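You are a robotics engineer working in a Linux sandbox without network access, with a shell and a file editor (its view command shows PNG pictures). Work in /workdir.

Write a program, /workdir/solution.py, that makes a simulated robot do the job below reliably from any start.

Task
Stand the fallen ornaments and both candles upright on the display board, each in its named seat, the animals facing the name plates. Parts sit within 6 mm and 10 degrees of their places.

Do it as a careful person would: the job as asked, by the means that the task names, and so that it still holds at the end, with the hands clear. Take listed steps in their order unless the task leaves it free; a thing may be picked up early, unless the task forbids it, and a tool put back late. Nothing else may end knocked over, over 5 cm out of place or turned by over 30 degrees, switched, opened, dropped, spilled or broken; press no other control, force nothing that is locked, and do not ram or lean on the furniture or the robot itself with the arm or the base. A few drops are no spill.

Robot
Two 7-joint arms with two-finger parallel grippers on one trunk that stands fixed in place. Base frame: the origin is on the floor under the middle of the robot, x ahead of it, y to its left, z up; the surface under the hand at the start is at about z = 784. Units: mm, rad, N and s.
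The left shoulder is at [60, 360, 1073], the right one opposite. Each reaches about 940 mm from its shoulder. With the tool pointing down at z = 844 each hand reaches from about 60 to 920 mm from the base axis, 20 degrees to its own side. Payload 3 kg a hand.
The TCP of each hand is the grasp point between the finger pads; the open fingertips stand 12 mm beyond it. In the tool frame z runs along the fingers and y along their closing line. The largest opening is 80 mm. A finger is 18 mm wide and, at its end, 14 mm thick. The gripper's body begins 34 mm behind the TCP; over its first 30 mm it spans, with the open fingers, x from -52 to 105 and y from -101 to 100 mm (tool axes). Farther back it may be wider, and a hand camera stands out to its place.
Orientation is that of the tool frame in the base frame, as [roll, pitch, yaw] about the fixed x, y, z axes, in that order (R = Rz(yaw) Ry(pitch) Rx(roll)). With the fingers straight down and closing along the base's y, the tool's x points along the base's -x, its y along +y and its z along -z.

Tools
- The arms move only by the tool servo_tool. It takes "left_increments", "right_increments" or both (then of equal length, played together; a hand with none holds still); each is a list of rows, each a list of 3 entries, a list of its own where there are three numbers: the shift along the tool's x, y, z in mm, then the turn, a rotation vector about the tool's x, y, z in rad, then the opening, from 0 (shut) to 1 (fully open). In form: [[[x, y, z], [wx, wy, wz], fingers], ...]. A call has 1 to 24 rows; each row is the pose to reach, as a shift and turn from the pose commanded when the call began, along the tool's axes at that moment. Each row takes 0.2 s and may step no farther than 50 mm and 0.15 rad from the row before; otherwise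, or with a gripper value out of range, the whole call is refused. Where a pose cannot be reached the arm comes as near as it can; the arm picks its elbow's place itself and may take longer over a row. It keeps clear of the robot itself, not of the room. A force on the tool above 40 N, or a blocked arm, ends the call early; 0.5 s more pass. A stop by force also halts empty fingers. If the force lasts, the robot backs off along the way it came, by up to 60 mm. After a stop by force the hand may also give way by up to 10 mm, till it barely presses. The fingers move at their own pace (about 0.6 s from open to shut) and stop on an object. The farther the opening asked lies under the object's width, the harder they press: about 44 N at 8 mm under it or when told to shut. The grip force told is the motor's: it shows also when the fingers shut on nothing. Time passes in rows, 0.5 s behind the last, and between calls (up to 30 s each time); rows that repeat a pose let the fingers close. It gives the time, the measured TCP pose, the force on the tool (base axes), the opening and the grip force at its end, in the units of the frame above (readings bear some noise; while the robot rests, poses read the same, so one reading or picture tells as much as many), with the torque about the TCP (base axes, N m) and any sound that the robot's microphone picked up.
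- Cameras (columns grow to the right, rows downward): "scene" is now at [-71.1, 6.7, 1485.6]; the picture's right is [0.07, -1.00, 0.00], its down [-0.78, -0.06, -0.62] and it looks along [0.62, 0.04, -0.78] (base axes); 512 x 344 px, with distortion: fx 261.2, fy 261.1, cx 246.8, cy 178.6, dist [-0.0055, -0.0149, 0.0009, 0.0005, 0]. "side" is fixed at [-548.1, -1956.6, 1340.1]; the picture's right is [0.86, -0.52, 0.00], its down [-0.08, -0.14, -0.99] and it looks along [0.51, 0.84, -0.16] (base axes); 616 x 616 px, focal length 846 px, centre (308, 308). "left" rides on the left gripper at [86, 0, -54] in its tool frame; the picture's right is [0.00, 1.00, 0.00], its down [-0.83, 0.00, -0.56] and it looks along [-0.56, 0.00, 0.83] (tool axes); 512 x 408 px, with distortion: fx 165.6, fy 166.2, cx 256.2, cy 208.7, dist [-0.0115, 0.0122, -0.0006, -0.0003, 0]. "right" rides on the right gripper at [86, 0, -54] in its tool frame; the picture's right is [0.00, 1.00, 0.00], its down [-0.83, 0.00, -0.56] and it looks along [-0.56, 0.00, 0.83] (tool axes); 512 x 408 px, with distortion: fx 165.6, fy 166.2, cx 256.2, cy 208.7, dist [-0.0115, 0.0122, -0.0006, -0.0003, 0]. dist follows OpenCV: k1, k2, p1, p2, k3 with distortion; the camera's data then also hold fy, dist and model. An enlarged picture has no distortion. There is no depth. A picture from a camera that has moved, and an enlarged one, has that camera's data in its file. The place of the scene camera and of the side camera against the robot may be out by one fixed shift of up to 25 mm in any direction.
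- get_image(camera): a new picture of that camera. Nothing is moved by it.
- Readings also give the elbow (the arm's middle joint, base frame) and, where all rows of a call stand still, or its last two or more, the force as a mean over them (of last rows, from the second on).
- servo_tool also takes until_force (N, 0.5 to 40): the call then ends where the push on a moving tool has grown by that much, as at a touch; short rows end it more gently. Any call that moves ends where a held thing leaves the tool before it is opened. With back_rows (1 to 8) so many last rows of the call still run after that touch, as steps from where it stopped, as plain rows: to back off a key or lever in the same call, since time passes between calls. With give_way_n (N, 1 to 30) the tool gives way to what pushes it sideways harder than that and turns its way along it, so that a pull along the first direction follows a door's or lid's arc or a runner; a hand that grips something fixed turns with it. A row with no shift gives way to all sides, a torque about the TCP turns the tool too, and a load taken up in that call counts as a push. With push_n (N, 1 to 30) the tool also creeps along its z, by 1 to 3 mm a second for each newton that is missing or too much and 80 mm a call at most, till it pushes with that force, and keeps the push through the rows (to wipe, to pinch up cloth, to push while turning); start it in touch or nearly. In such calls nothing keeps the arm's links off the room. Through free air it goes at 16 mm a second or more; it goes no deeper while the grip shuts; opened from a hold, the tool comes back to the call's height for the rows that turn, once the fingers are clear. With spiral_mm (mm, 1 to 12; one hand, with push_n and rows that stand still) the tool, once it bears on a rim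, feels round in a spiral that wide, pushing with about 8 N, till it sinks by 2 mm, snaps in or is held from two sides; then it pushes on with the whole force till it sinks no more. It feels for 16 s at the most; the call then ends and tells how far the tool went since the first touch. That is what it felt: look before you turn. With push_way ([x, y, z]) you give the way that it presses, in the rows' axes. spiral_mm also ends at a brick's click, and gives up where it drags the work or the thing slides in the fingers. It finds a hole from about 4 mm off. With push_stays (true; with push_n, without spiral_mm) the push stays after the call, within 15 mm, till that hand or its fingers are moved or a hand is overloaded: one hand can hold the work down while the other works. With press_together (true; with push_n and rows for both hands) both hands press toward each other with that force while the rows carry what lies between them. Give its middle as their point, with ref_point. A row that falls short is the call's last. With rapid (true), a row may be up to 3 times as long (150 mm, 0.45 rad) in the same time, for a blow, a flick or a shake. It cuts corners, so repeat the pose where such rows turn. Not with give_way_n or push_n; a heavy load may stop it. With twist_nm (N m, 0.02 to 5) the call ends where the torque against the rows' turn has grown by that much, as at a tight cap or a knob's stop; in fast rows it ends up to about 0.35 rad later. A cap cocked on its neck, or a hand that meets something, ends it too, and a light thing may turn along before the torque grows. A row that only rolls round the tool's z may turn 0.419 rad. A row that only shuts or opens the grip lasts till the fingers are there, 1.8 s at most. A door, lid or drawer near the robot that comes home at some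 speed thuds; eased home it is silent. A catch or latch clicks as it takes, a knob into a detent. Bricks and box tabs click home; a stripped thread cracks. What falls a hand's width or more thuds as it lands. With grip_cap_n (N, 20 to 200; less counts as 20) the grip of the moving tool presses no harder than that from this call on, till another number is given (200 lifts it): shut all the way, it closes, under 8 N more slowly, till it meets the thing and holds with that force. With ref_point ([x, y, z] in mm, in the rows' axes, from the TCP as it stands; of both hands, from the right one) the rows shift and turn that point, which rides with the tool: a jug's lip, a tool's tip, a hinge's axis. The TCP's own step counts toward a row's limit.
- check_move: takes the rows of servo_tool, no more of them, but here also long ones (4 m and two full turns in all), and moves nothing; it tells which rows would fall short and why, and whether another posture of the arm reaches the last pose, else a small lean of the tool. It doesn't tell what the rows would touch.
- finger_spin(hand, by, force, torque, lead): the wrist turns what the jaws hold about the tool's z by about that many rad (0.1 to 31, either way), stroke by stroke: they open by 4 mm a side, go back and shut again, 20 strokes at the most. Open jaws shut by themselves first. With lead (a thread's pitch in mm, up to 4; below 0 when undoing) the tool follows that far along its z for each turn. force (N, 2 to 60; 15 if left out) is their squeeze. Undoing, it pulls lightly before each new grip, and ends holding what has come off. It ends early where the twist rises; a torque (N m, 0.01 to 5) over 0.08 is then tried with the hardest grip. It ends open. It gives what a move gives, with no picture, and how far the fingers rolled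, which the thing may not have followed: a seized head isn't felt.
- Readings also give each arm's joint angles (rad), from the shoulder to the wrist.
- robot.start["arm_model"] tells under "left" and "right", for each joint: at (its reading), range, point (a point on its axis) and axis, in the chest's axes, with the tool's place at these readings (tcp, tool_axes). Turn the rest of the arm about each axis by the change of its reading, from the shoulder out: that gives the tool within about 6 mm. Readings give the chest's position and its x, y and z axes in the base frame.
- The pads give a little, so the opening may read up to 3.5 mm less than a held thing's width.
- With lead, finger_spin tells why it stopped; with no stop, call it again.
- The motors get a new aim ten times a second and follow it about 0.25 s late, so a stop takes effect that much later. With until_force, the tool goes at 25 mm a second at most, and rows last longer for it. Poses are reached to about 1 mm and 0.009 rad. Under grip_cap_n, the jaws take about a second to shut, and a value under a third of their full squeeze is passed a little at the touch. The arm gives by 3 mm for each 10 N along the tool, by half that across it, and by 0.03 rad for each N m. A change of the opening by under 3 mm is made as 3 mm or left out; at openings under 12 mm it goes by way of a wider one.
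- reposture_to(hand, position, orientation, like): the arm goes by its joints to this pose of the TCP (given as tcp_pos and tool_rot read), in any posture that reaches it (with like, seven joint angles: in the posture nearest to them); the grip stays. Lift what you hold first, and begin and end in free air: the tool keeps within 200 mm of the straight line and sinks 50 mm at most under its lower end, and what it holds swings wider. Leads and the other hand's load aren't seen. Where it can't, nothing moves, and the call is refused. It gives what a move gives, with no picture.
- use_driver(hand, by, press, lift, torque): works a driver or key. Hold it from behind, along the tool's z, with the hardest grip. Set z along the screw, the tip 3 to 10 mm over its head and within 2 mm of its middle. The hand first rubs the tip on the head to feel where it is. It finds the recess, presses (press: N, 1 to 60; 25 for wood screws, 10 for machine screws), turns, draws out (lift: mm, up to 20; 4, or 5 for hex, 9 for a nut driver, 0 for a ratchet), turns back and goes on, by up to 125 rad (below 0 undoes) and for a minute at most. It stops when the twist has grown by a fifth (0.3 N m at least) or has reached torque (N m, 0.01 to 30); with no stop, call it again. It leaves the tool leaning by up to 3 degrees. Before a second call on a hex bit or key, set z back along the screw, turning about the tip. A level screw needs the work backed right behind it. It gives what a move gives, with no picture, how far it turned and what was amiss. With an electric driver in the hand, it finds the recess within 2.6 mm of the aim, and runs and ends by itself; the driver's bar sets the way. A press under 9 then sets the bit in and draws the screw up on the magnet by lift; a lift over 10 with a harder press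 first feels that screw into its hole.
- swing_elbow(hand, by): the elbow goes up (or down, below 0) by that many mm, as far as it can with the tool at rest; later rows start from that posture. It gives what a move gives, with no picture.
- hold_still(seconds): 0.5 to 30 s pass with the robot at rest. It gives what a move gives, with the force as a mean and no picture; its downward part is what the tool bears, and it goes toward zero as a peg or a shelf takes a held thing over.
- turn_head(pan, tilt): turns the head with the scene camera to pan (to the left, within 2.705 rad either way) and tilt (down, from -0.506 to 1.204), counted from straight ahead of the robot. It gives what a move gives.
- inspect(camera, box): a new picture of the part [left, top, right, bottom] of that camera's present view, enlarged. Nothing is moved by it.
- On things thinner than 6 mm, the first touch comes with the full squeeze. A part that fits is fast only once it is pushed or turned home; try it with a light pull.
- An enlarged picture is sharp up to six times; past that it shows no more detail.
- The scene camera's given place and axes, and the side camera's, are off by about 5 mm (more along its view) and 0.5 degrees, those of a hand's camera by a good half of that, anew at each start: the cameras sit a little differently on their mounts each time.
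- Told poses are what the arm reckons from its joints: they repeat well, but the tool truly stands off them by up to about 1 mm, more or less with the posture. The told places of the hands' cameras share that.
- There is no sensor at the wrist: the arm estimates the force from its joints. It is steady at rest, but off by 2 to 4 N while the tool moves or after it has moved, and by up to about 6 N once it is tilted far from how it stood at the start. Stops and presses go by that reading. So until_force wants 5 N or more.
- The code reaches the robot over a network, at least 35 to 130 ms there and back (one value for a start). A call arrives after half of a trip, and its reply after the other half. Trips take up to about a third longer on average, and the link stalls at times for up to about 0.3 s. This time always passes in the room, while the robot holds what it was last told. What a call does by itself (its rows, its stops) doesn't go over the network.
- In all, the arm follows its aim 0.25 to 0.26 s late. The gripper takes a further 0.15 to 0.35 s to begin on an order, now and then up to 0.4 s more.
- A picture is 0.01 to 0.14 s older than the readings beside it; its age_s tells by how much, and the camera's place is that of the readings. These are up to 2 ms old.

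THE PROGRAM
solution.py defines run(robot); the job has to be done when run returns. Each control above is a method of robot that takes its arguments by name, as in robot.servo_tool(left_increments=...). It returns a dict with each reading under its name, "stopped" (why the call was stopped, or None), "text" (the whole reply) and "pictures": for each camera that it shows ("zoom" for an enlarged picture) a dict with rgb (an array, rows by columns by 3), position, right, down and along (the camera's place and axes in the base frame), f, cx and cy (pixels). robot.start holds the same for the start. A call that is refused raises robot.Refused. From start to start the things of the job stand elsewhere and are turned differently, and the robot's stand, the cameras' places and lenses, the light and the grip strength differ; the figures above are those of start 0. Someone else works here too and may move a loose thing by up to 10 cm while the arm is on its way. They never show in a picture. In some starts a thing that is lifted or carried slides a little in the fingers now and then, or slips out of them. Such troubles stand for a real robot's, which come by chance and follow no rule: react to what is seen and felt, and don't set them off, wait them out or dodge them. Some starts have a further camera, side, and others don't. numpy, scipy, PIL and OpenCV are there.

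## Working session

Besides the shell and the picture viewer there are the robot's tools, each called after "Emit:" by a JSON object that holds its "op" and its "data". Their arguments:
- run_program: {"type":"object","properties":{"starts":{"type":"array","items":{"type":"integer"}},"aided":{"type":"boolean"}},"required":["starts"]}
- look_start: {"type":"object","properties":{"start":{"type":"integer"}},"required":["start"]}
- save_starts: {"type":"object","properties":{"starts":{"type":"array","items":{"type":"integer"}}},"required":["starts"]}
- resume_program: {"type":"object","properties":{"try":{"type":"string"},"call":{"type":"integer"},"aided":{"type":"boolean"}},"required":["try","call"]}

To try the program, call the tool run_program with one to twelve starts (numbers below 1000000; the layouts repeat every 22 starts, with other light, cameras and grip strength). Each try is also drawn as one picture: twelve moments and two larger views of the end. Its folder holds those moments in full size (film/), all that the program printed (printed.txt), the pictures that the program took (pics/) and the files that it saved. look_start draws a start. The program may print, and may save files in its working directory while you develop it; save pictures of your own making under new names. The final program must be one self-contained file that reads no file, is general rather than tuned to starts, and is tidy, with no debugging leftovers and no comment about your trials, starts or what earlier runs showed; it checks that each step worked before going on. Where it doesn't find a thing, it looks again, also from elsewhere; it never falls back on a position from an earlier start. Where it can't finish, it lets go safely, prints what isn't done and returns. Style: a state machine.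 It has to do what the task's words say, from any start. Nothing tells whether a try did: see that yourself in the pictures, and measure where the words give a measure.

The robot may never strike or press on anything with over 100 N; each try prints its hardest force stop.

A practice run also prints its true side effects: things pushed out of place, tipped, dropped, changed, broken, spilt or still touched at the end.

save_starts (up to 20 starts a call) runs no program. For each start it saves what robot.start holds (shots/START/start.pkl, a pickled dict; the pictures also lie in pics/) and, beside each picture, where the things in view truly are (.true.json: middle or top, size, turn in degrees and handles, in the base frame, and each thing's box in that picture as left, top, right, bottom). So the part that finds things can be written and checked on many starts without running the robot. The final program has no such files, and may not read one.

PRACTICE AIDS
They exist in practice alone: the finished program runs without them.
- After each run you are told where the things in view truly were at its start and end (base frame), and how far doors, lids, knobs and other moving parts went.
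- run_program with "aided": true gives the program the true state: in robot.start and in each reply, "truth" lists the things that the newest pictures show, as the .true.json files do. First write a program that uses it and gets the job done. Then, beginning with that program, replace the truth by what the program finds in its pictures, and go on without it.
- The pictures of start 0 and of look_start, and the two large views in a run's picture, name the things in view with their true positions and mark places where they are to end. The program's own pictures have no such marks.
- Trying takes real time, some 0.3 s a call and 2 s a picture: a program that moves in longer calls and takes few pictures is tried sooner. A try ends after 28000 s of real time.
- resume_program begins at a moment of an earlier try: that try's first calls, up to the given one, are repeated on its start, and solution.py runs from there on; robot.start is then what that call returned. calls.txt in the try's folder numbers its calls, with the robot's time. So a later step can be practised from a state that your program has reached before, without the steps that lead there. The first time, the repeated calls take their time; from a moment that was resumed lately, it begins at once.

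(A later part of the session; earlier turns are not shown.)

Emit:
{"op": "run_program", "data": {"starts": [117,119,120,121,122,124,125,127,128,129,131,113], "aided": true}}

```text
start 117: the program ran to its end; ended at 1073 s after 636 calls; force stops 0; side effects: none; picture: runs/033_start117/film.png
truly, at the start (base frame, mm): room spray bottle middle [678.0, 211.0, 806.0], turned -84.0 degrees; toy panda middle [678.0, 95.0, 807.0], turned -1.0 degrees; toy rhino middle [680.0, -22.0, 809.0], turned -170.0 degrees; gold candle middle [812.0, 201.0, 809.0], turned -95.0 degrees; gold candle middle [821.0, 89.0, 815.0], turned -62.0 degrees; toy lion middle [674.0, 322.0, 803.0], turned 7.0 degrees; toy tiger middle [855.0, -26.0, 801.0], turned 148.0 degrees; artificial flower pot middle [763.0, -225.0, 877.0], turned -104.0 degrees; display board middle [518.0, 65.0, 792.0], turned -90.0 degrees; lighter trigger middle [472.0, 893.0, 794.0], slid to -0.0 (shut 0.0, open 7.0); candle snuffer middle [537.0, 708.0, 802.0], turned -88.0 degrees; gas lighter middle [475.0, 862.0, 794.0], turned -90.0 degrees; flat tray middle [677.0, 150.0, 788.0], turned -89.0 degrees; socket switch middle [941.0, 53.0, 854.0], turned to -6.0 degrees (shut -6.0, open 6.0)
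truly, at the end (base frame, mm): room spray bottle middle [529.0, 354.0, 849.0], turned 0.0 degrees; toy panda middle [515.0, 272.0, 823.0], turned -180.0 degrees; toy rhino middle [516.0, 189.0, 823.0], turned 180.0 degrees; gold candle middle [529.0, 22.0, 826.0], turned -54.0 degrees; gold candle middle [528.0, 106.0, 826.0], turned -62.0 degrees; toy lion middle [522.0, -58.0, 826.0], turned 180.0 degrees; toy tiger middle [521.0, -134.0, 825.0], turned -180.0 degrees; artificial flower pot middle [488.0, -183.0, 958.0], turned 180.0 degrees
truly, parts that move: lighter trigger slides from 0 (shut) to 7 (open) mm: -0 at the start, -0 to -0 on the way, -0 at the end; socket switch turns from -6 (shut) to 6 (open) degrees: -6 at the start, -6 to -6 on the way, -6 at the end; air freshener lid turns from 0 (shut) to 92 (open) degrees: -0 at the start, -0 to -0 on the way, -0 at the end; air freshener press arm slides from 0 (shut) to 4 (open) mm: -0 at the start, -0 to -0 on the way, -0 at the end; small spray bottle trigger turns from 0 (shut) to 20 (open) degrees: -0 at the start, -0 to -0 on the way, -0 at the end
the panda stands in its seat
the rhino stands in its seat
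the lion stands in its seat
the spray stands in its seat
the candle stands in its seat
the candle stands in its seat
the tiger stands in its seat
the pot stands in its seat
All things stand in their seats.

start 119: the program ran to its end; ended at 1094 s after 642 calls; force stops 0; side effects: none; picture: runs/033_start119/film.png
truly, at the start (base frame, mm): room spray bottle middle [674.0, 191.0, 806.0], turned -85.0 degrees; toy panda middle [672.0, 75.0, 807.0], turned -2.0 degrees; toy rhino middle [671.0, -42.0, 809.0], turned -172.0 degrees; gold candle middle [816.0, 171.0, 809.0], turned -53.0 degrees; gold candle middle [815.0, 79.0, 815.0], turned -92.0 degrees; toy lion middle [672.0, 302.0, 803.0], turned 6.0 degrees; toy tiger middle [851.0, -45.0, 801.0], turned 159.0 degrees; artificial flower pot middle [763.0, -225.0, 877.0], turned -104.0 degrees; display board middle [518.0, 65.0, 792.0], turned -90.0 degrees; lighter trigger middle [472.0, 893.0, 794.0], slid to -0.0 (shut 0.0, open 7.0); candle snuffer middle [537.0, 708.0, 802.0], turned -88.0 degrees; gas lighter middle [475.0, 862.0, 794.0], turned -90.0 degrees; flat tray middle [672.0, 130.0, 788.0], turned -90.0 degrees
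truly, at the end (base frame, mm): room spray bottle middle [529.0, 353.0, 849.0], turned 0.0 degrees; toy panda middle [515.0, 271.0, 823.0], turned 179.0 degrees; toy rhino middle [516.0, 189.0, 823.0], turned 180.0 degrees; gold candle middle [529.0, 22.0, 826.0], turned 35.0 degrees; gold candle middle [528.0, 106.0, 826.0], turned -92.0 degrees; toy lion middle [522.0, -58.0, 826.0], turned 179.0 degrees; toy tiger middle [521.0, -133.0, 825.0], turned 180.0 degrees; artificial flower pot middle [488.0, -182.0, 958.0], turned 180.0 degrees
truly, parts that move: lighter trigger slides from 0 (shut) to 7 (open) mm: -0 at the start, -0 to -0 on the way, -0 at the end; small spray bottle trigger turns from 0 (shut) to 20 (open) degrees: -0 at the start, -0 to -0 on the way, -0 at the end; air freshener lid catch slides from 0 (shut) to 4 (open) mm: -0 at the start, -0 to -0 on the way, -0 at the end; air freshener lid turns from 0 (shut) to 92 (open) degrees: -0 at the start, -0 to -0 on the way, -0 at the end; spray button slides from 0 (shut) to 2 (open) mm: -0 at the start, -0 to -0 on the way, -0 at the end; socket switch turns from -6 (shut) to 6 (open) degrees: -6 at the start, -6 to -6 on the way, -6 at the end
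the panda stands in its seat
lift: stopped in row 6 (right hand): the held thing left the tool; the commanded pose is now the measured one
the rhino stands in its seat
the lion stands in its seat
the spray stands in its seat
the candle stands in its seat
the candle stands in its seat
the tiger stands in its seat
the pot stands in its seat
All things stand in their seats.

start 120: the program ran to its end; ended at 1036 s after 609 calls; force stops 1, the hardest at 40 N; side effects: none; picture: runs/033_start120/film.png
truly, at the start (base frame, mm): room spray bottle middle [674.0, 212.0, 806.0], turned -86.0 degrees; toy panda middle [670.0, 97.0, 807.0], turned -3.0 degrees; toy rhino middle [668.0, -20.0, 809.0], turned -172.0 degrees; gold candle middle [834.0, 201.0, 809.0], turned -110.0 degrees; gold candle middle [820.0, 112.0, 815.0], turned -51.0 degrees; toy lion middle [673.0, 324.0, 803.0], turned 5.0 degrees; toy tiger middle [863.0, -28.0, 801.0], turned 175.0 degrees; artificial flower pot middle [763.0, -225.0, 877.0], turned -104.0 degrees; display board middle [518.0, 65.0, 792.0], turned -90.0 degrees; flat tray middle [671.0, 151.0, 788.0], turned -91.0 degrees; lighter trigger middle [472.0, 893.0, 794.0], slid to -0.0 (shut 0.0, open 7.0); candle snuffer middle [537.0, 708.0, 802.0], turned -88.0 degrees; gas lighter middle [475.0, 862.0, 794.0], turned -90.0 degrees
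truly, at the end (base frame, mm): room spray bottle middle [529.0, 353.0, 849.0], turned 0.0 degrees; toy panda middle [516.0, 271.0, 823.0], turned -180.0 degrees; toy rhino middle [517.0, 189.0, 823.0], turned 180.0 degrees; gold candle middle [530.0, 23.0, 826.0], turned -24.0 degrees; gold candle middle [529.0, 106.0, 826.0], turned -61.0 degrees; toy lion middle [523.0, -57.0, 826.0], turned 180.0 degrees; toy tiger middle [521.0, -136.0, 825.0], turned 179.0 degrees; artificial flower pot middle [488.0, -183.0, 958.0], turned 180.0 degrees
truly, parts that move: lighter trigger slides from 0 (shut) to 7 (open) mm: -0 at the start, -0 to -0 on the way, -0 at the end; air freshener lid turns from 0 (shut) to 92 (open) degrees: -0 at the start, -0 to -0 on the way, -0 at the end; socket switch turns from -6 (shut) to 6 (open) degrees: -6 at the start, -6 to -6 on the way, -6 at the end; small spray bottle trigger turns from 0 (shut) to 20 (open) degrees: -0 at the start, -0 to -0 on the way, -0 at the end
the panda stands in its seat
the lion stands in its seat
the spray stands in its seat
the candle stands in its seat
the candle stands in its seat
the rhino stands in its seat
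the tiger stands in its seat
the pot stands in its seat
All things stand in their seats.

start 121: the program ran to its end; ended at 1072 s after 621 calls; force stops 0; side effects: none; picture: runs/033_start121/film.png
truly, at the start (base frame, mm): room spray bottle middle [674.0, 191.0, 806.0], turned -85.0 degrees; toy panda middle [672.0, 75.0, 807.0], turned -2.0 degrees; toy rhino middle [671.0, -42.0, 809.0], turned -172.0 degrees; gold candle middle [802.0, 240.0, 809.0], turned -54.0 degrees; gold candle middle [813.0, 67.0, 815.0], turned -100.0 degrees; toy lion middle [672.0, 303.0, 803.0], turned 6.0 degrees; toy tiger middle [860.0, -46.0, 801.0], turned 169.0 degrees; artificial flower pot middle [763.0, -225.0, 877.0], turned -104.0 degrees; display board middle [518.0, 65.0, 792.0], turned -90.0 degrees; lighter trigger middle [472.0, 893.0, 794.0], slid to -0.0 (shut 0.0, open 7.0); candle snuffer middle [537.0, 709.0, 802.0], turned -88.0 degrees; gas lighter middle [475.0, 863.0, 794.0], turned -90.0 degrees
truly, at the end (base frame, mm): room spray bottle middle [530.0, 354.0, 849.0], turned 0.0 degrees; toy panda middle [514.0, 271.0, 823.0], turned 180.0 degrees; toy rhino middle [516.0, 188.0, 823.0], turned -180.0 degrees; gold candle middle [529.0, 23.0, 826.0], turned -85.0 degrees; gold candle middle [529.0, 106.0, 826.0], turned -110.0 degrees; toy lion middle [522.0, -57.0, 826.0], turned 180.0 degrees; toy tiger middle [521.0, -134.0, 825.0], turned -180.0 degrees; artificial flower pot middle [490.0, -181.0, 958.0], turned 180.0 degrees
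truly, parts that move: lighter trigger slides from 0 (shut) to 7 (open) mm: -0 at the start, -0 to -0 on the way, -0 at the end; air freshener lid turns from 0 (shut) to 92 (open) degrees: -0 at the start, -0 to -0 on the way, -0 at the end; socket switch turns from -6 (shut) to 6 (open) degrees: -6 at the start, -6 to -6 on the way, -6 at the end; small spray bottle trigger turns from 0 (shut) to 20 (open) degrees: -0 at the start, -0 to -0 on the way, -0 at the end; air freshener lid catch slides from 0 (shut) to 4 (open) mm: -0 at the start, -0 to -0 on the way, -0 at the end; spray button slides from 0 (shut) to 2 (open) mm: -0 at the start, -0 to -0 on the way, -0 at the end
the panda stands in its seat
the rhino stands in its seat
the lion stands in its seat
the spray stands in its seat
the candle stands in its seat
the candle stands in its seat
the tiger stands in its seat
the pot stands in its seat
All things stand in their seats.

start 122: the program ran to its end; ended at 1327 s after 762 calls; force stops 0; side effects: none; picture: runs/033_start122/film.png
truly, at the start (base frame, mm): room spray bottle middle [674.0, 41.0, 806.0], turned -85.0 degrees; toy panda middle [672.0, -75.0, 807.0], turned -2.0 degrees; toy rhino middle [671.0, -192.0, 809.0], turned -172.0 degrees; gold candle middle [813.0, 5.0, 809.0], turned -55.0 degrees; gold candle middle [792.0, -79.0, 815.0], turned -85.0 degrees; toy lion middle [672.0, 153.0, 803.0], turned 6.0 degrees; toy tiger middle [863.0, -180.0, 801.0], turned 155.0 degrees; artificial flower pot middle [763.0, -375.0, 877.0], turned -104.0 degrees; display board middle [518.0, -85.0, 792.0], turned -90.0 degrees; flat tray middle [672.0, -20.0, 788.0], turned -90.0 degrees; air freshener lid catch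 middle [867.0, 165.0, 992.0], slid to -0.0 (shut 0.0, open 4.0); spray button middle [885.0, 165.0, 996.0], slid to -0.0 (shut 0.0, open 2.0)
truly, at the end (base frame, mm): room spray bottle middle [530.0, 205.0, 849.0], turned 180.0 degrees; toy panda middle [515.0, 121.0, 823.0], turned -180.0 degrees; toy rhino middle [516.0, 39.0, 823.0], turned 180.0 degrees; gold candle middle [528.0, -44.0, 826.0], turned 95.0 degrees; gold candle middle [530.0, -126.0, 826.0], turned -75.0 degrees; toy lion middle [522.0, -208.0, 826.0], turned 180.0 degrees; toy tiger middle [521.0, -284.0, 825.0], turned 180.0 degrees; artificial flower pot middle [489.0, -332.0, 958.0], turned 180.0 degrees; candle snuffer middle [537.0, 559.0, 802.0], turned -88.0 degrees
truly, parts that move: air freshener lid catch slides from 0 (shut) to 4 (open) mm: -0 at the start, -0 to -0 on the way, -0 at the end; spray button slides from 0 (shut) to 2 (open) mm: -0 at the start, -0 to -0 on the way, -0 at the end; air freshener lid turns from 0 (shut) to 92 (open) degrees: -0 at the start, -0 to -0 on the way, -0 at the end; socket switch turns from -6 (shut) to 6 (open) degrees: -6 at the start, -6 to -6 on the way, -6 at the end
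the panda stands in its seat
pass_on: no clear way for the left hand
the lion stands in its seat
the spray stands in its seat
the candle stands in its seat
the candle stands in its seat
the rhino stands in its seat
the tiger stands in its seat
the pot stands in its seat
All things stand in their seats.

start 124: the program ran to its end; ended at 1136 s after 657 calls; force stops 0; side effects: none; picture: runs/033_start124/film.png
truly, at the start (base frame, mm): room spray bottle middle [679.0, 197.0, 806.0], turned -86.0 degrees; toy panda middle [675.0, 82.0, 807.0], turned -3.0 degrees; toy rhino middle [672.0, -35.0, 809.0], turned -173.0 degrees; gold candle middle [815.0, 262.0, 809.0], turned -74.0 degrees; gold candle middle [817.0, 109.0, 815.0], turned -73.0 degrees; toy lion middle [679.0, 309.0, 803.0], turned 5.0 degrees; toy tiger middle [864.0, -30.0, 801.0], turned 154.0 degrees; artificial flower pot middle [763.0, -225.0, 877.0], turned -104.0 degrees; display board middle [518.0, 65.0, 792.0], turned -90.0 degrees; lighter trigger middle [472.0, 893.0, 794.0], slid to -0.0 (shut 0.0, open 7.0); candle snuffer middle [537.0, 708.0, 802.0], turned -88.0 degrees; gas lighter middle [475.0, 862.0, 794.0], turned -90.0 degrees; top desk drawer middle [389.0, 816.0, 647.0], slid to 0.0 (shut 0.0, open 360.0); flat tray middle [676.0, 137.0, 788.0], turned -91.0 degrees
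truly, at the end (base frame, mm): room spray bottle middle [530.0, 355.0, 849.0], turned -90.0 degrees; toy panda middle [515.0, 272.0, 823.0], turned 180.0 degrees; toy rhino middle [516.0, 189.0, 823.0], turned -180.0 degrees; gold candle middle [529.0, 23.0, 826.0], turned -54.0 degrees; gold candle middle [528.0, 107.0, 826.0], turned -82.0 degrees; toy lion middle [522.0, -58.0, 826.0], turned 180.0 degrees; toy tiger middle [521.0, -136.0, 825.0], turned -180.0 degrees; artificial flower pot middle [491.0, -182.0, 958.0], turned 180.0 degrees
truly, parts that move: lighter trigger slides from 0 (shut) to 7 (open) mm: -0 at the start, -0 to -0 on the way, -0 at the end; top desk drawer slides from 0 (shut) to 360 (open) mm: 0 at the start, 0 to 0 on the way, 0 at the end; air freshener lid turns from 0 (shut) to 92 (open) degrees: -0 at the start, -0 to -0 on the way, -0 at the end; socket switch turns from -6 (shut) to 6 (open) degrees: -6 at the start, -6 to -6 on the way, -6 at the end
the panda stands in its seat
the lion stands in its seat
the spray stands in its seat
the candle stands in its seat
the candle stands in its seat
the rhino stands in its seat
the tiger stands in its seat
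the pot stands in its seat
All things stand in their seats.

start 125: the program ran to its end; ended at 1373 s after 778 calls; force stops 0; side effects: none; picture: runs/033_start125/film.png
truly, at the start (base frame, mm): room spray bottle middle [674.0, 191.0, 806.0], turned -85.0 degrees; toy panda middle [672.0, 75.0, 807.0], turned -2.0 degrees; toy rhino middle [671.0, -42.0, 809.0], turned -172.0 degrees; gold candle middle [806.0, 221.0, 809.0], turned -82.0 degrees; gold candle middle [801.0, 108.0, 815.0], turned -96.0 degrees; toy lion middle [672.0, 302.0, 803.0], turned 6.0 degrees; toy tiger middle [857.0, 9.0, 801.0], turned 174.0 degrees; artificial flower pot middle [763.0, -225.0, 877.0], turned -104.0 degrees; display board middle [518.0, 65.0, 792.0], turned -90.0 degrees; lighter trigger middle [472.0, 893.0, 794.0], slid to -0.0 (shut 0.0, open 7.0); candle snuffer middle [537.0, 708.0, 802.0], turned -88.0 degrees; gas lighter middle [475.0, 862.0, 794.0], turned -90.0 degrees; flat tray middle [672.0, 130.0, 788.0], turned -90.0 degrees; top desk drawer middle [389.0, 816.0, 647.0], slid to 0.0 (shut 0.0, open 360.0)
truly, at the end (base frame, mm): room spray bottle middle [530.0, 353.0, 849.0], turned -1.0 degrees; toy panda middle [515.0, 271.0, 823.0], turned -180.0 degrees; toy rhino middle [517.0, 188.0, 823.0], turned 180.0 degrees; gold candle middle [528.0, 23.0, 826.0], turned 5.0 degrees; gold candle middle [529.0, 105.0, 826.0], turned -96.0 degrees; toy lion middle [501.0, -58.0, 828.0], turned 180.0 degrees; toy tiger middle [522.0, -134.0, 825.0], turned -180.0 degrees; artificial flower pot middle [489.0, -181.0, 958.0], turned 179.0 degrees
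truly, parts that move: lighter trigger slides from 0 (shut) to 7 (open) mm: -0 at the start, -0 to -0 on the way, -0 at the end; top desk drawer slides from 0 (shut) to 360 (open) mm: 0 at the start, 0 to 0 on the way, 0 at the end; air freshener lid turns from 0 (shut) to 92 (open) degrees: -0 at the start, -0 to -0 on the way, -0 at the end; socket switch turns from -6 (shut) to 6 (open) degrees: -6 at the start, -6 to -6 on the way, -6 at the end; air freshener switch slides from 0 (shut) to 14 (open) mm: 0 at the start, 0 to 0 on the way, 0 at the end
the panda stands in its seat
the lion stands in its seat
the spray stands in its seat
the candle stands in its seat
the candle stands in its seat
the tiger stands in its seat
pass_on: the rhino slipped out of the right hand
the rhino stands in its seat
the pot stands in its seat
All things stand in their seats.

start 127: the program ran to its end; ended at 1040 s after 628 calls; force stops 0; side effects: none; picture: runs/033_start127/film.png
truly, at the start (base frame, mm): room spray bottle middle [681.0, 198.0, 806.0], turned -86.0 degrees; toy panda middle [677.0, 83.0, 807.0], turned -3.0 degrees; toy rhino middle [674.0, -34.0, 809.0], turned -173.0 degrees; gold candle middle [839.0, 149.0, 809.0], turned -82.0 degrees; gold candle middle [811.0, 63.0, 815.0], turned -82.0 degrees; toy lion middle [681.0, 310.0, 803.0], turned 5.0 degrees; toy tiger middle [860.0, -35.0, 801.0], turned 162.0 degrees; artificial flower pot middle [763.0, -225.0, 877.0], turned -104.0 degrees; display board middle [518.0, 65.0, 792.0], turned -90.0 degrees; lighter trigger middle [472.0, 893.0, 794.0], slid to -0.0 (shut 0.0, open 7.0); candle snuffer middle [537.0, 708.0, 802.0], turned -88.0 degrees; gas lighter middle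 [475.0, 862.0, 794.0], turned -90.0 degrees; flat tray middle [678.0, 137.0, 788.0], turned -91.0 degrees
truly, at the end (base frame, mm): room spray bottle middle [529.0, 354.0, 849.0], turned 0.0 degrees; toy panda middle [514.0, 272.0, 823.0], turned -180.0 degrees; toy rhino middle [515.0, 188.0, 823.0], turned 180.0 degrees; gold candle middle [529.0, 22.0, 826.0], turned 36.0 degrees; gold candle middle [529.0, 106.0, 826.0], turned -92.0 degrees; toy lion middle [522.0, -58.0, 826.0], turned 180.0 degrees; toy tiger middle [521.0, -133.0, 825.0], turned -180.0 degrees; artificial flower pot middle [489.0, -182.0, 958.0], turned 180.0 degrees
truly, parts that move: lighter trigger slides from 0 (shut) to 7 (open) mm: -0 at the start, -0 to -0 on the way, -0 at the end; air freshener lid turns from 0 (shut) to 92 (open) degrees: -0 at the start, -0 to -0 on the way, -0 at the end; spray button slides from 0 (shut) to 2 (open) mm: -0 at the start, -0 to -0 on the way, -0 at the end; socket switch turns from -6 (shut) to 6 (open) degrees: -6 at the start, -6 to -6 on the way, -6 at the end; small spray bottle trigger turns from 0 (shut) to 20 (open) degrees: -0 at the start, -0 to -0 on the way, -0 at the end
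the panda stands in its seat
the rhino stands in its seat
the lion stands in its seat
the spray stands in its seat
the candle stands in its seat
the candle stands in its seat
the tiger stands in its seat
the pot stands in its seat
All things stand in their seats.

start 128: the program ran to its end; ended at 1198 s after 672 calls; force stops 0; side effects: none; picture: runs/033_start128/film.png
truly, at the start (base frame, mm): room spray bottle middle [674.0, 141.0, 806.0], turned -85.0 degrees; toy panda middle [672.0, 25.0, 807.0], turned -2.0 degrees; toy rhino middle [671.0, -92.0, 809.0], turned -172.0 degrees; gold candle middle [836.0, 146.0, 809.0], turned -91.0 degrees; gold candle middle [792.0, 58.0, 815.0], turned -86.0 degrees; toy lion middle [672.0, 252.0, 803.0], turned 6.0 degrees; toy tiger middle [872.0, -87.0, 801.0], turned 167.0 degrees; artificial flower pot middle [763.0, -275.0, 877.0], turned -104.0 degrees; sponge middle [615.0, 810.0, 800.0]; refill can middle [670.0, 700.0, 854.0], turned -80.0 degrees; lighter trigger middle [472.0, 843.0, 794.0], slid to -0.0 (shut 0.0, open 7.0); gas lighter middle [475.0, 812.0, 794.0], turned -90.0 degrees; mug middle [625.0, 955.0, 831.0], turned -160.0 degrees; candle snuffer middle [537.0, 658.0, 802.0], turned -88.0 degrees; small spray bottle middle [750.0, 600.0, 896.0], turned -60.0 degrees; display board middle [518.0, 15.0, 792.0], turned -90.0 degrees
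truly, at the end (base frame, mm): room spray bottle middle [530.0, 304.0, 849.0], turned -180.0 degrees; toy panda middle [515.0, 221.0, 823.0], turned 180.0 degrees; toy rhino middle [516.0, 138.0, 823.0], turned -180.0 degrees; gold candle middle [529.0, -27.0, 826.0], turned -84.0 degrees; gold candle middle [529.0, 56.0, 826.0], turned -86.0 degrees; toy lion middle [521.0, -108.0, 826.0], turned 180.0 degrees; toy tiger middle [521.0, -186.0, 825.0], turned 180.0 degrees; artificial flower pot middle [488.0, -232.0, 958.0], turned -180.0 degrees; candle snuffer middle [537.0, 658.0, 802.0], turned -88.0 degrees
truly, parts that move: lighter trigger slides from 0 (shut) to 7 (open) mm: -0 at the start, -0 to -0 on the way, -0 at the end; air freshener lid turns from 0 (shut) to 92 (open) degrees: -0 at the start, -0 to -0 on the way, -0 at the end; air freshener switch slides from 0 (shut) to 14 (open) mm: 0 at the start, 0 to 0 on the way, 0 at the end; socket switch turns from -6 (shut) to 6 (open) degrees: -6 at the start, -6 to -6 on the way, -6 at the end; spray button slides from 0 (shut) to 2 (open) mm: -0 at the start, -0 to -0 on the way, -0 at the end
the panda stands in its seat
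pick: the right hand met 31 mm in place of the rhino's 44 mm
the rhino stands in its seat
the lion stands in its seat
the spray stands in its seat
the candle stands in its seat
the tiger stands in its seat
the candle stands in its seat
the pot stands in its seat
All things stand in their seats.

start 129: the program ran to its end; ended at 1242 s after 675 calls; force stops 0; side effects: none; picture: runs/033_start129/film.png
truly, at the start (base frame, mm): room spray bottle middle [682.0, 238.0, 806.0], turned -85.0 degrees; toy panda middle [680.0, 123.0, 807.0], turned -2.0 degrees; toy rhino middle [679.0, 5.0, 809.0], turned -172.0 degrees; gold candle middle [806.0, 238.0, 809.0], turned -84.0 degrees; gold candle middle [793.0, 157.0, 815.0], turned -89.0 degrees; toy lion middle [681.0, 350.0, 803.0], turned 6.0 degrees; toy tiger middle [853.0, 14.0, 801.0], turned 168.0 degrees; artificial flower pot middle [763.0, -175.0, 877.0], turned -104.0 degrees; display board middle [518.0, 115.0, 792.0], turned -90.0 degrees; candle snuffer middle [537.0, 758.0, 802.0], turned -88.0 degrees; lighter trigger middle [472.0, 943.0, 794.0], slid to -0.0 (shut 0.0, open 7.0); flat tray middle [680.0, 177.0, 788.0], turned -90.0 degrees; socket switch middle [941.0, 103.0, 854.0], turned to -6.0 degrees (shut -6.0, open 6.0); gas lighter middle [475.0, 912.0, 794.0], turned -90.0 degrees
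truly, at the end (base frame, mm): room spray bottle middle [529.0, 404.0, 849.0], turned -90.0 degrees; toy panda middle [515.0, 322.0, 823.0], turned -180.0 degrees; toy rhino middle [516.0, 239.0, 823.0], turned 180.0 degrees; gold candle middle [530.0, 73.0, 826.0], turned -119.0 degrees; gold candle middle [529.0, 156.0, 826.0], turned -89.0 degrees; toy lion middle [522.0, -8.0, 826.0], turned 180.0 degrees; toy tiger middle [521.0, -85.0, 825.0], turned -180.0 degrees; artificial flower pot middle [491.0, -130.0, 958.0], turned 177.0 degrees
truly, parts that move: lighter trigger slides from 0 (shut) to 7 (open) mm: -0 at the start, -0 to -0 on the way, -0 at the end; socket switch turns from -6 (shut) to 6 (open) degrees: -6 at the start, -6 to -6 on the way, -6 at the end; air freshener lid turns from 0 (shut) to 92 (open) degrees: -0 at the start, -0 to -0 on the way, -0 at the end; small spray bottle trigger turns from 0 (shut) to 20 (open) degrees: -0 at the start, -0 to -0 on the way, -0 at the end
the panda stands in its seat
the lion stands in its seat
the spray stands in its seat
the candle stands in its seat
pass_on: the candle slipped out of the left hand
the candle stands in its seat
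the rhino stands in its seat
the tiger stands in its seat
the pot stands in its seat
All things stand in their seats.

start 131: the program ran to its end; ended at 1182 s after 687 calls; force stops 0; side effects: none; picture: runs/033_start131/film.png
truly, at the start (base frame, mm): room spray bottle middle [674.0, 191.0, 806.0], turned -85.0 degrees; toy panda middle [672.0, 75.0, 807.0], turned -2.0 degrees; toy rhino middle [671.0, -42.0, 809.0], turned -172.0 degrees; gold candle middle [828.0, 243.0, 809.0], turned -49.0 degrees; gold candle middle [799.0, 116.0, 815.0], turned -87.0 degrees; toy lion middle [672.0, 302.0, 803.0], turned 6.0 degrees; toy tiger middle [868.0, -25.0, 801.0], turned 154.0 degrees; artificial flower pot middle [763.0, -225.0, 877.0], turned -104.0 degrees; display board middle [518.0, 65.0, 792.0], turned -90.0 degrees; candle snuffer middle [537.0, 708.0, 802.0], turned -88.0 degrees; gas lighter middle [475.0, 862.0, 794.0], turned -90.0 degrees
truly, at the end (base frame, mm): room spray bottle middle [528.0, 354.0, 849.0], turned 0.0 degrees; toy panda middle [515.0, 271.0, 823.0], turned -180.0 degrees; toy rhino middle [516.0, 188.0, 823.0], turned -180.0 degrees; gold candle middle [529.0, 23.0, 826.0], turned 5.0 degrees; gold candle middle [529.0, 106.0, 826.0], turned -117.0 degrees; toy lion middle [522.0, -58.0, 826.0], turned 180.0 degrees; toy tiger middle [521.0, -135.0, 825.0], turned 179.0 degrees; artificial flower pot middle [490.0, -182.0, 958.0], turned 179.0 degrees
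truly, parts that move: lighter trigger slides from 0 (shut) to 7 (open) mm: -0 at the start, -0 to -0 on the way, -0 at the end; air freshener lid catch slides from 0 (shut) to 4 (open) mm: -0 at the start, -0 to -0 on the way, -0 at the end; air freshener lid turns from 0 (shut) to 92 (open) degrees: -0 at the start, -0 to -0 on the way, -0 at the end; socket switch turns from -6 (shut) to 6 (open) degrees: -6 at the start, -6 to -6 on the way, -6 at the end; air freshener switch slides from 0 (shut) to 14 (open) mm: 0 at the start, 0 to 0 on the way, 0 at the end; spray button slides from 0 (shut) to 2 (open) mm: -0 at the start, -0 to -0 on the way, -0 at the end; small spray bottle trigger turns from 0 (shut) to 20 (open) degrees: -0 at the start, -0 to -0 on the way, -0 at the end
the panda stands in its seat
the lion stands in its seat
the spray stands in its seat
the candle stands in its seat
the candle stands in its seat
the rhino stands in its seat
the tiger stands in its seat
the pot stands in its seat
All things stand in their seats.

start 113: the program ran to its end; ended at 1352 s after 819 calls; force stops 0; side effects: none; picture: runs/033_start113/film.png
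truly, at the start (base frame, mm): room spray bottle middle [679.0, 190.0, 806.0], turned -85.0 degrees; toy panda middle [677.0, 75.0, 807.0], turned -2.0 degrees; toy rhino middle [677.0, -43.0, 809.0], turned -171.0 degrees; gold candle middle [833.0, 207.0, 809.0], turned -86.0 degrees; gold candle middle [809.0, 63.0, 815.0], turned -107.0 degrees; toy lion middle [677.0, 302.0, 803.0], turned 6.0 degrees; toy tiger middle [852.0, -46.0, 801.0], turned 165.0 degrees; artificial flower pot middle [763.0, -225.0, 877.0], turned -104.0 degrees; lighter trigger middle [472.0, 893.0, 794.0], slid to -0.0 (shut 0.0, open 7.0); candle snuffer middle [537.0, 709.0, 802.0], turned -88.0 degrees; gas lighter middle [475.0, 863.0, 794.0], turned -90.0 degrees; top desk drawer middle [389.0, 816.0, 647.0], slid to 0.0 (shut 0.0, open 360.0); display board middle [518.0, 65.0, 792.0], turned -90.0 degrees
truly, at the end (base frame, mm): room spray bottle middle [529.0, 354.0, 849.0], turned 0.0 degrees; toy panda middle [514.0, 272.0, 823.0], turned -178.0 degrees; toy rhino middle [516.0, 188.0, 823.0], turned -180.0 degrees; gold candle middle [529.0, 22.0, 826.0], turned -157.0 degrees; gold candle middle [529.0, 106.0, 826.0], turned -117.0 degrees; toy lion middle [573.0, 249.0, 816.0], turned 41.0 degrees; toy tiger middle [522.0, -135.0, 825.0], turned -180.0 degrees; artificial flower pot middle [488.0, -182.0, 958.0], turned 180.0 degrees
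truly, parts that move: lighter trigger slides from 0 (shut) to 7 (open) mm: -0 at the start, -0 to -0 on the way, -0 at the end; top desk drawer slides from 0 (shut) to 360 (open) mm: 0 at the start, 0 to 0 on the way, 0 at the end; air freshener lid turns from 0 (shut) to 92 (open) degrees: -0 at the start, -0 to -0 on the way, -0 at the end; socket switch turns from -6 (shut) to 6 (open) degrees: -6 at the start, -6 to -6 on the way, -6 at the end; air freshener switch slides from 0 (shut) to 14 (open) mm: 0 at the start, 0 to 0 on the way, 0 at the end; air freshener lid catch slides from 0 (shut) to 4 (open) mm: -0 at the start, -0 to -0 on the way, -0 at the end; spray button slides from 0 (shut) to 2 (open) mm: -0 at the start, -0 to -0 on the way, -0 at the end
the panda stands in its seat
the rhino stands in its seat
pass_on: the lion slipped out of the left hand
the spray stands in its seat
the candle stands in its seat
pick: the candle is not where it was
the candle stands in its seat
the tiger stands in its seat
the pot stands in its seat
the pot stands in its seat
Not done: lion
```

```bash
cd /workdir; grep -n "lion" runs/033_start125/log.txt | cut -c1-210 | grep -v "^[0-9]*:   panda\|; " ; echo; grep -n "TROUBLE\|HOPFAIL\|SOUND\|BOARD\|passed its limit" runs/033_start125/log.txt | cut -c1-190
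```

```text
38:   locate lion [44, 43] [0.78 0.44] moved [4.28 1.38] err[ 0.5 -1.  -2. ] tilt 85/85 yaw 6/6.0
39:   plan lion left pass cost 13.1 [ 664.  306.  804. -175.  -10.    5.] at [-1. -3. 37.] lean 90 w 26
40:pick lion call 125 view 45 t 212 real 435
41:   locate lion [45, 44, 43] [0.85 0.5  0.44] moved [1.99 2.08] err[-1.3 -0.1 -2. ] tilt 87/85 yaw 6/6.0
44:lift lion call 131 view 46 t 240 real 462
45:route lion call 132 view 46 t 241 real 465
46:   plan lion left pass_on cost 3.1 [ 416.   -5.  883. -137.  -21.  141.] at [24.  0. 38.] lean 30 w 31
47:pass_on lion call 132 view 46 t 241 real 471
48:   load lion [46, 47] [0.64 0.78] moved [ 1.2  0.2 -2.9  1.6  0.9  0.8] err[ 0.9 -0.3 -0.7] tilt 48/48 yaw 147/147.0 w 25.2 1.4s
49:route lion call 145 view 48 t 264 real 506
50:   plan lion left place cost 2.2 [ 366.  -25.  801. -180.   -9.  120.] None
51:place lion call 145 view 48 t 264 real 507
53:   load lion [49, 50] [0.72 0.82] moved [-0.3 -0.1  0.1 -0.5  0.3 -0.4] err[ 0.9 -0.7  0.1] tilt 89/88 yaw 120/120.0 w 25.0 0.6s
54:   load lion [51, 52] [0.76 0.82] moved [ 0.2 -0.3 -0.   0.1  0.   0.3] err[ 0.1 -0.6  0.3] tilt 88/87 yaw 120/120.0 w 25.0 0.7s
58:   load lion [53, 54] [0.81 0.82] moved [ 0.2 -0.1  0.4  0.1  1.7  0.3] err[-0.1 -1.4 -0.1] tilt 88/87 yaw 120/120.0 w 25.0 0.6s
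59:verify lion call 169 view 57 t 293 real 548
60:   locate lion [55, 56] [0.92 0.42] moved [3.48 2.55] err[-3.4 -1.9  0.1] tilt 85/85 yaw 119/120.0
61:survey lion call 169 view 57 t 293 real 552
65:   locate lion [61, 60] [0.92 0.77] moved [4.08 0.39] err[ 0.2  0.  -0.2] tilt 85/85 yaw 119/120.0
66:   plan lion left pass cost 12.9 [ 367.  -24.  802. -175.  -11.  119.] at [-1. -3. 37.] lean 90 w 26
67:pick lion call 186 view 62 t 323 real 649
68:   locate lion [62, 61, 60] [0.82 0.84 0.81] moved [0.73 0.17] err[ 0.4 -0.7 -0.1] tilt 85/85 yaw 119/120.0
71:lift lion call 194 view 63 t 353 real 675
72:route lion call 195 view 63 t 355 real 677
73:   plan lion left pass_on cost 3.0 [ 416.   -5.  883. -137.  -21.  141.] at [24.  0. 38.] lean 30 w 31
74:pass_on lion call 195 view 63 t 355 real 680
75:   load lion [63, 64] [0.63 0.81] moved [-0.6  0.5 -1.1  0.1  0.   0.1] err[ 1.2  0.1 -0.7] tilt 50/50 yaw 148/148.0 w 25.0 1.2s
78:route lion call 212 view 65 t 385 real 713
79:   plan lion right place cost 1.4 [504. -59. 833. 180. -30.  -0.] None
80:place lion call 212 view 65 t 385 real 713
82:   load lion [66, 67] [0.84 0.83] moved [-1.8  0.5 -2.2 -0.4  0.7 -0.9] err[-1.5 -1.   1. ] tilt 1/0 yaw -179/-179.0 w 31.5 0.7s
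83:   load lion [68, 69] [0.83 0.81] moved [-0.1 -0.2  0.4 -0.4  0.3 -0. ] err[-0.7 -0.4  0.5] tilt 1/1 yaw 180/180.0 w 31.2 0.6s
87:   load lion [70, 71] [0.8 0.8] moved [ 0.1 -0.1 -0.4  0.5  1.6  0.4] err[-0.8 -1.   0.8] tilt 2/1 yaw 180/180.0 w 31.2 0.6s
89:verify lion call 235 view 74 t 412 real 747
90:   locate lion [72, 73] [0.82 0.69] moved [0.23 1.5 ] err[-1.  -1.1  0.7] tilt 0/0 yaw -180/180.0
92:survey lion call 235 view 74 t 412 real 749

302:      HOPFAIL right [0.4  0.67 0.07 1.76 0.15 0.61 0.21] [ 0.43  0.48  0.06  1.95  0.32  0.58 -0.39] [ 0.42  0.49  0.07  1.95  0.3   0.57 -0.34] 29.0 49.0 48.0 other [-0.22 -1.   -0.02  
303:   TROUBLE the rhino slipped out of the right hand
```

```bash
cd /workdir; grep -n "TROUBLE\|HOPFAIL\|SOUND\|BOARD\|passed its limit" runs/033_start113/log.txt runs/033_start120/log.txt runs/033_start122/log.txt| cut -c1-220; grep -n "lion" runs/033_start113/log.txt | cut -c1-250 | head -60
```

```text
runs/033_start113/log.txt:90:      HOPFAIL left [ 0.05  0.5   0.07  2.04 -0.16  0.62 -2.79] [ 0.27  0.28  0.11  2.01  0.19  1.19 -1.82] [ 0.24  0.35  0.09  1.99  0.06  1.09 -2.01] 31.0 102.0 51.0 other [-0.2  -1.01 -0.03
runs/033_start113/log.txt:91:   TROUBLE the lion slipped out of the left hand
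runs/033_start113/log.txt:174:   TROUBLE the candle is not where it was
runs/033_start120/log.txt:114:      stop 272 servo_tool left stopped in row 1 (left hand): the force on the tool passed its limit a [529.5 352.6 867.4] [ 2.4 -0.1  0.4]
runs/033_start122/log.txt:48:   TROUBLE no clear way for the left hand
5:   panda [679.  74. 806.]; rhino [681. -43. 807.]; lion [682. 302. 801.]; spray [682. 190. 803.]; candle [810.  62. 816.]; candle [834. 206. 810.]; tiger [854. -48. 802.]; pot [ 659. -157.  817.]
16:   panda [679.  74. 806.]; rhino [681. -43. 807.]; lion [682. 302. 801.]; spray [682. 190. 803.]; candle [810.  62. 816.]; candle [834. 206. 810.]; tiger [854. -48. 802.]; pot [ 647. -207.  815.]
46:   panda SEAT; rhino [681. -43. 807.]; lion [682. 302. 801.]; spray [682. 190. 803.]; candle [810.  62. 816.]; candle [834. 206. 810.]; tiger [854. -48. 802.]; pot [ 647. -207.  815.]
77:   panda SEAT; rhino SEAT; lion [682. 302. 801.]; spray [682. 190. 803.]; candle [810.  62. 816.]; candle [834. 206. 810.]; tiger [854. -48. 802.]; pot [ 647. -207.  815.]
79:   locate lion [63, 62] [0.85 0.49] moved [5.96 1.93] err[-0.9 -0.7 -3.9] tilt 86/85 yaw 5/6.0
80:   plan lion left pass cost 10.2 [ 651.  293.  802. -176.    1.    5.] at [-19.  -3.  24.] lean 90 w 49
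81:pick lion call 197 view 64 t 314 real 619
82:   locate lion [64, 63, 62] [0.87 0.57 0.51] moved [2.12 1.29] err[-2.5  0.5 -3.1] tilt 87/85 yaw 6/6.0
85:lift lion call 203 view 65 t 334 real 641
86:route lion call 204 view 65 t 336 real 643
87:   plan lion left pass_on cost 3.0 [ 422.  -11.  878. -137.  -14.  134.] at [23.  0. 35.] lean 20 w 29
88:pass_on lion call 204 view 65 t 336 real 649
91:   TROUBLE the lion slipped out of the left hand
92:recover lion call 206 view 65 t 340 real 653
93:survey lion call 207 view 65 t 341 real 654
94:   panda SEAT; rhino SEAT; lion [586. 253. 805.]; spray [682. 190. 803.]; candle [810.  62. 816.]; candle [834. 206. 810.]; tiger [854. -48. 802.]; pot [ 647. -207.  815.]
96:   locate lion [68, 67] [0.88 0.81] moved [15.95  2.02] err[ 0.  -0.8 -0.6] tilt 131/131 yaw 40/41.0
117:   panda SEAT; rhino SEAT; lion [575. 248. 815.]; spray [370. 144. 837.]; candle [810.  62. 816.]; candle [834. 206. 810.]; tiger [854. -48. 802.]; pot [ 647. -207.  815.]
119:   locate lion [83, 82] [0.91 0.85] moved [0.42 0.39] err[ 0.4 -0.7 -0.4] tilt 131/131 yaw 40/41.0
142:   panda SEAT; rhino SEAT; lion [575. 248. 816.]; spray SEAT; candle [810.  62. 816.]; candle [834. 206. 810.]; tiger [854. -48. 802.]; pot [ 647. -207.  815.]
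144:   locate lion [98, 97] [0.91 0.88] moved [0.18 0.11] err[ 0.3 -0.6 -0.3] tilt 131/131 yaw 40/41.0
168:   panda SEAT; rhino SEAT; lion [575. 248. 816.]; spray SEAT; candle SEAT; candle [834. 206. 810.]; tiger [854. -48. 802.]; pot [ 647. -207.  815.]
170:   locate lion [114, 113] [0.91 0.72] moved [0.66 0.31] err[-0.2 -0.7 -0.7] tilt 131/131 yaw 41/41.0
177:   panda SEAT; rhino SEAT; lion [575. 248. 815.]; spray SEAT; candle SEAT; candle [765. 243. 808.]; tiger [854. -48. 802.]; pot [ 647. -207.  815.]
179:   locate lion [122, 121] [0.92 0.71] moved [1.12 0.64] err[ 0.6 -0.8 -0.8] tilt 131/130 yaw 41/41.0
206:   panda SEAT; rhino SEAT; lion [574. 248. 815.]; spray SEAT; candle SEAT; candle [370.  65. 814.]; tiger [854. -48. 802.]; pot [ 647. -207.  815.]
208:   locate lion [140, 139] [0.91 0.8 ] moved [0.18 0.14] err[ 0.7 -0.9 -0.7] tilt 131/130 yaw 41/41.0
231:   panda SEAT; rhino SEAT; lion [574. 248. 815.]; spray SEAT; candle SEAT; candle SEAT; tiger [854. -48. 802.]; pot [ 647. -207.  815.]
233:   locate lion [155, 154] [0.92 0.69] moved [0.27 0.15] err[ 0.6 -1.  -0.9] tilt 131/130 yaw 41/41.0
263:   panda SEAT; rhino SEAT; lion [574. 248. 815.]; spray SEAT; candle SEAT; candle SEAT; tiger SEAT; pot [ 647. -207.  815.]
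265:   locate lion [174, 173] [0.92 0.7 ] moved [0.23 0.08] err[ 0.5 -1.1 -1. ] tilt 131/130 yaw 41/41.0
275:   panda SEAT; rhino SEAT; lion [573. 248. 815.]; spray SEAT; candle SEAT; candle SEAT; tiger SEAT; pot [ 646. -208.  816.]
277:   locate lion [181, 180] [0.91 0.75] moved [0.28 0.19] err[ 0.6 -1.  -0.8] tilt 131/130 yaw 41/41.0
287:   panda SEAT; rhino SEAT; lion [574. 248. 815.]; spray SEAT; candle SEAT; candle SEAT; tiger SEAT; pot [ 648. -208.  815.]
289:   locate lion [188, 187] [0.92 0.72] moved [0.26 0.21] err[ 0.7 -1.1 -1.1] tilt 131/130 yaw 41/41.0
310:   panda SEAT; rhino SEAT; lion [574. 248. 815.]; spray SEAT; candle SEAT; candle SEAT; tiger SEAT; pot [317. -94. 814.]
312:   locate lion [204, 203] [0.91 0.77] moved [0.28 0.16] err[ 0.7 -1.  -0.8] tilt 131/130 yaw 41/41.0
342:   panda SEAT; rhino SEAT; lion [574. 248. 815.]; spray SEAT; candle SEAT; candle SEAT; tiger SEAT; pot SEAT
344:   locate lion [224, 223] [0.92 0.76] moved [0.06 0.18] err[ 0.6 -1.  -0.9] tilt 131/130 yaw 41/41.0
366:   panda SEAT; rhino SEAT; lion [574. 248. 815.]; spray SEAT; candle SEAT; candle SEAT; tiger SEAT; pot [ 309. -177.  819.]
368:   locate lion [243, 242] [0.92 0.79] moved [0.19 0.2 ] err[ 0.7 -0.8 -0.8] tilt 131/130 yaw 41/41.0
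391:   panda SEAT; rhino SEAT; lion [574. 248. 815.]; spray SEAT; candle SEAT; candle SEAT; tiger SEAT; pot SEAT
393:   locate lion [259, 258] [0.92 0.76] moved [0.18 0.15] err[ 0.6 -1.  -0.8] tilt 131/131 yaw 41/41.0
394:finish lion call 817 view 260 t 1346 real 2437
```

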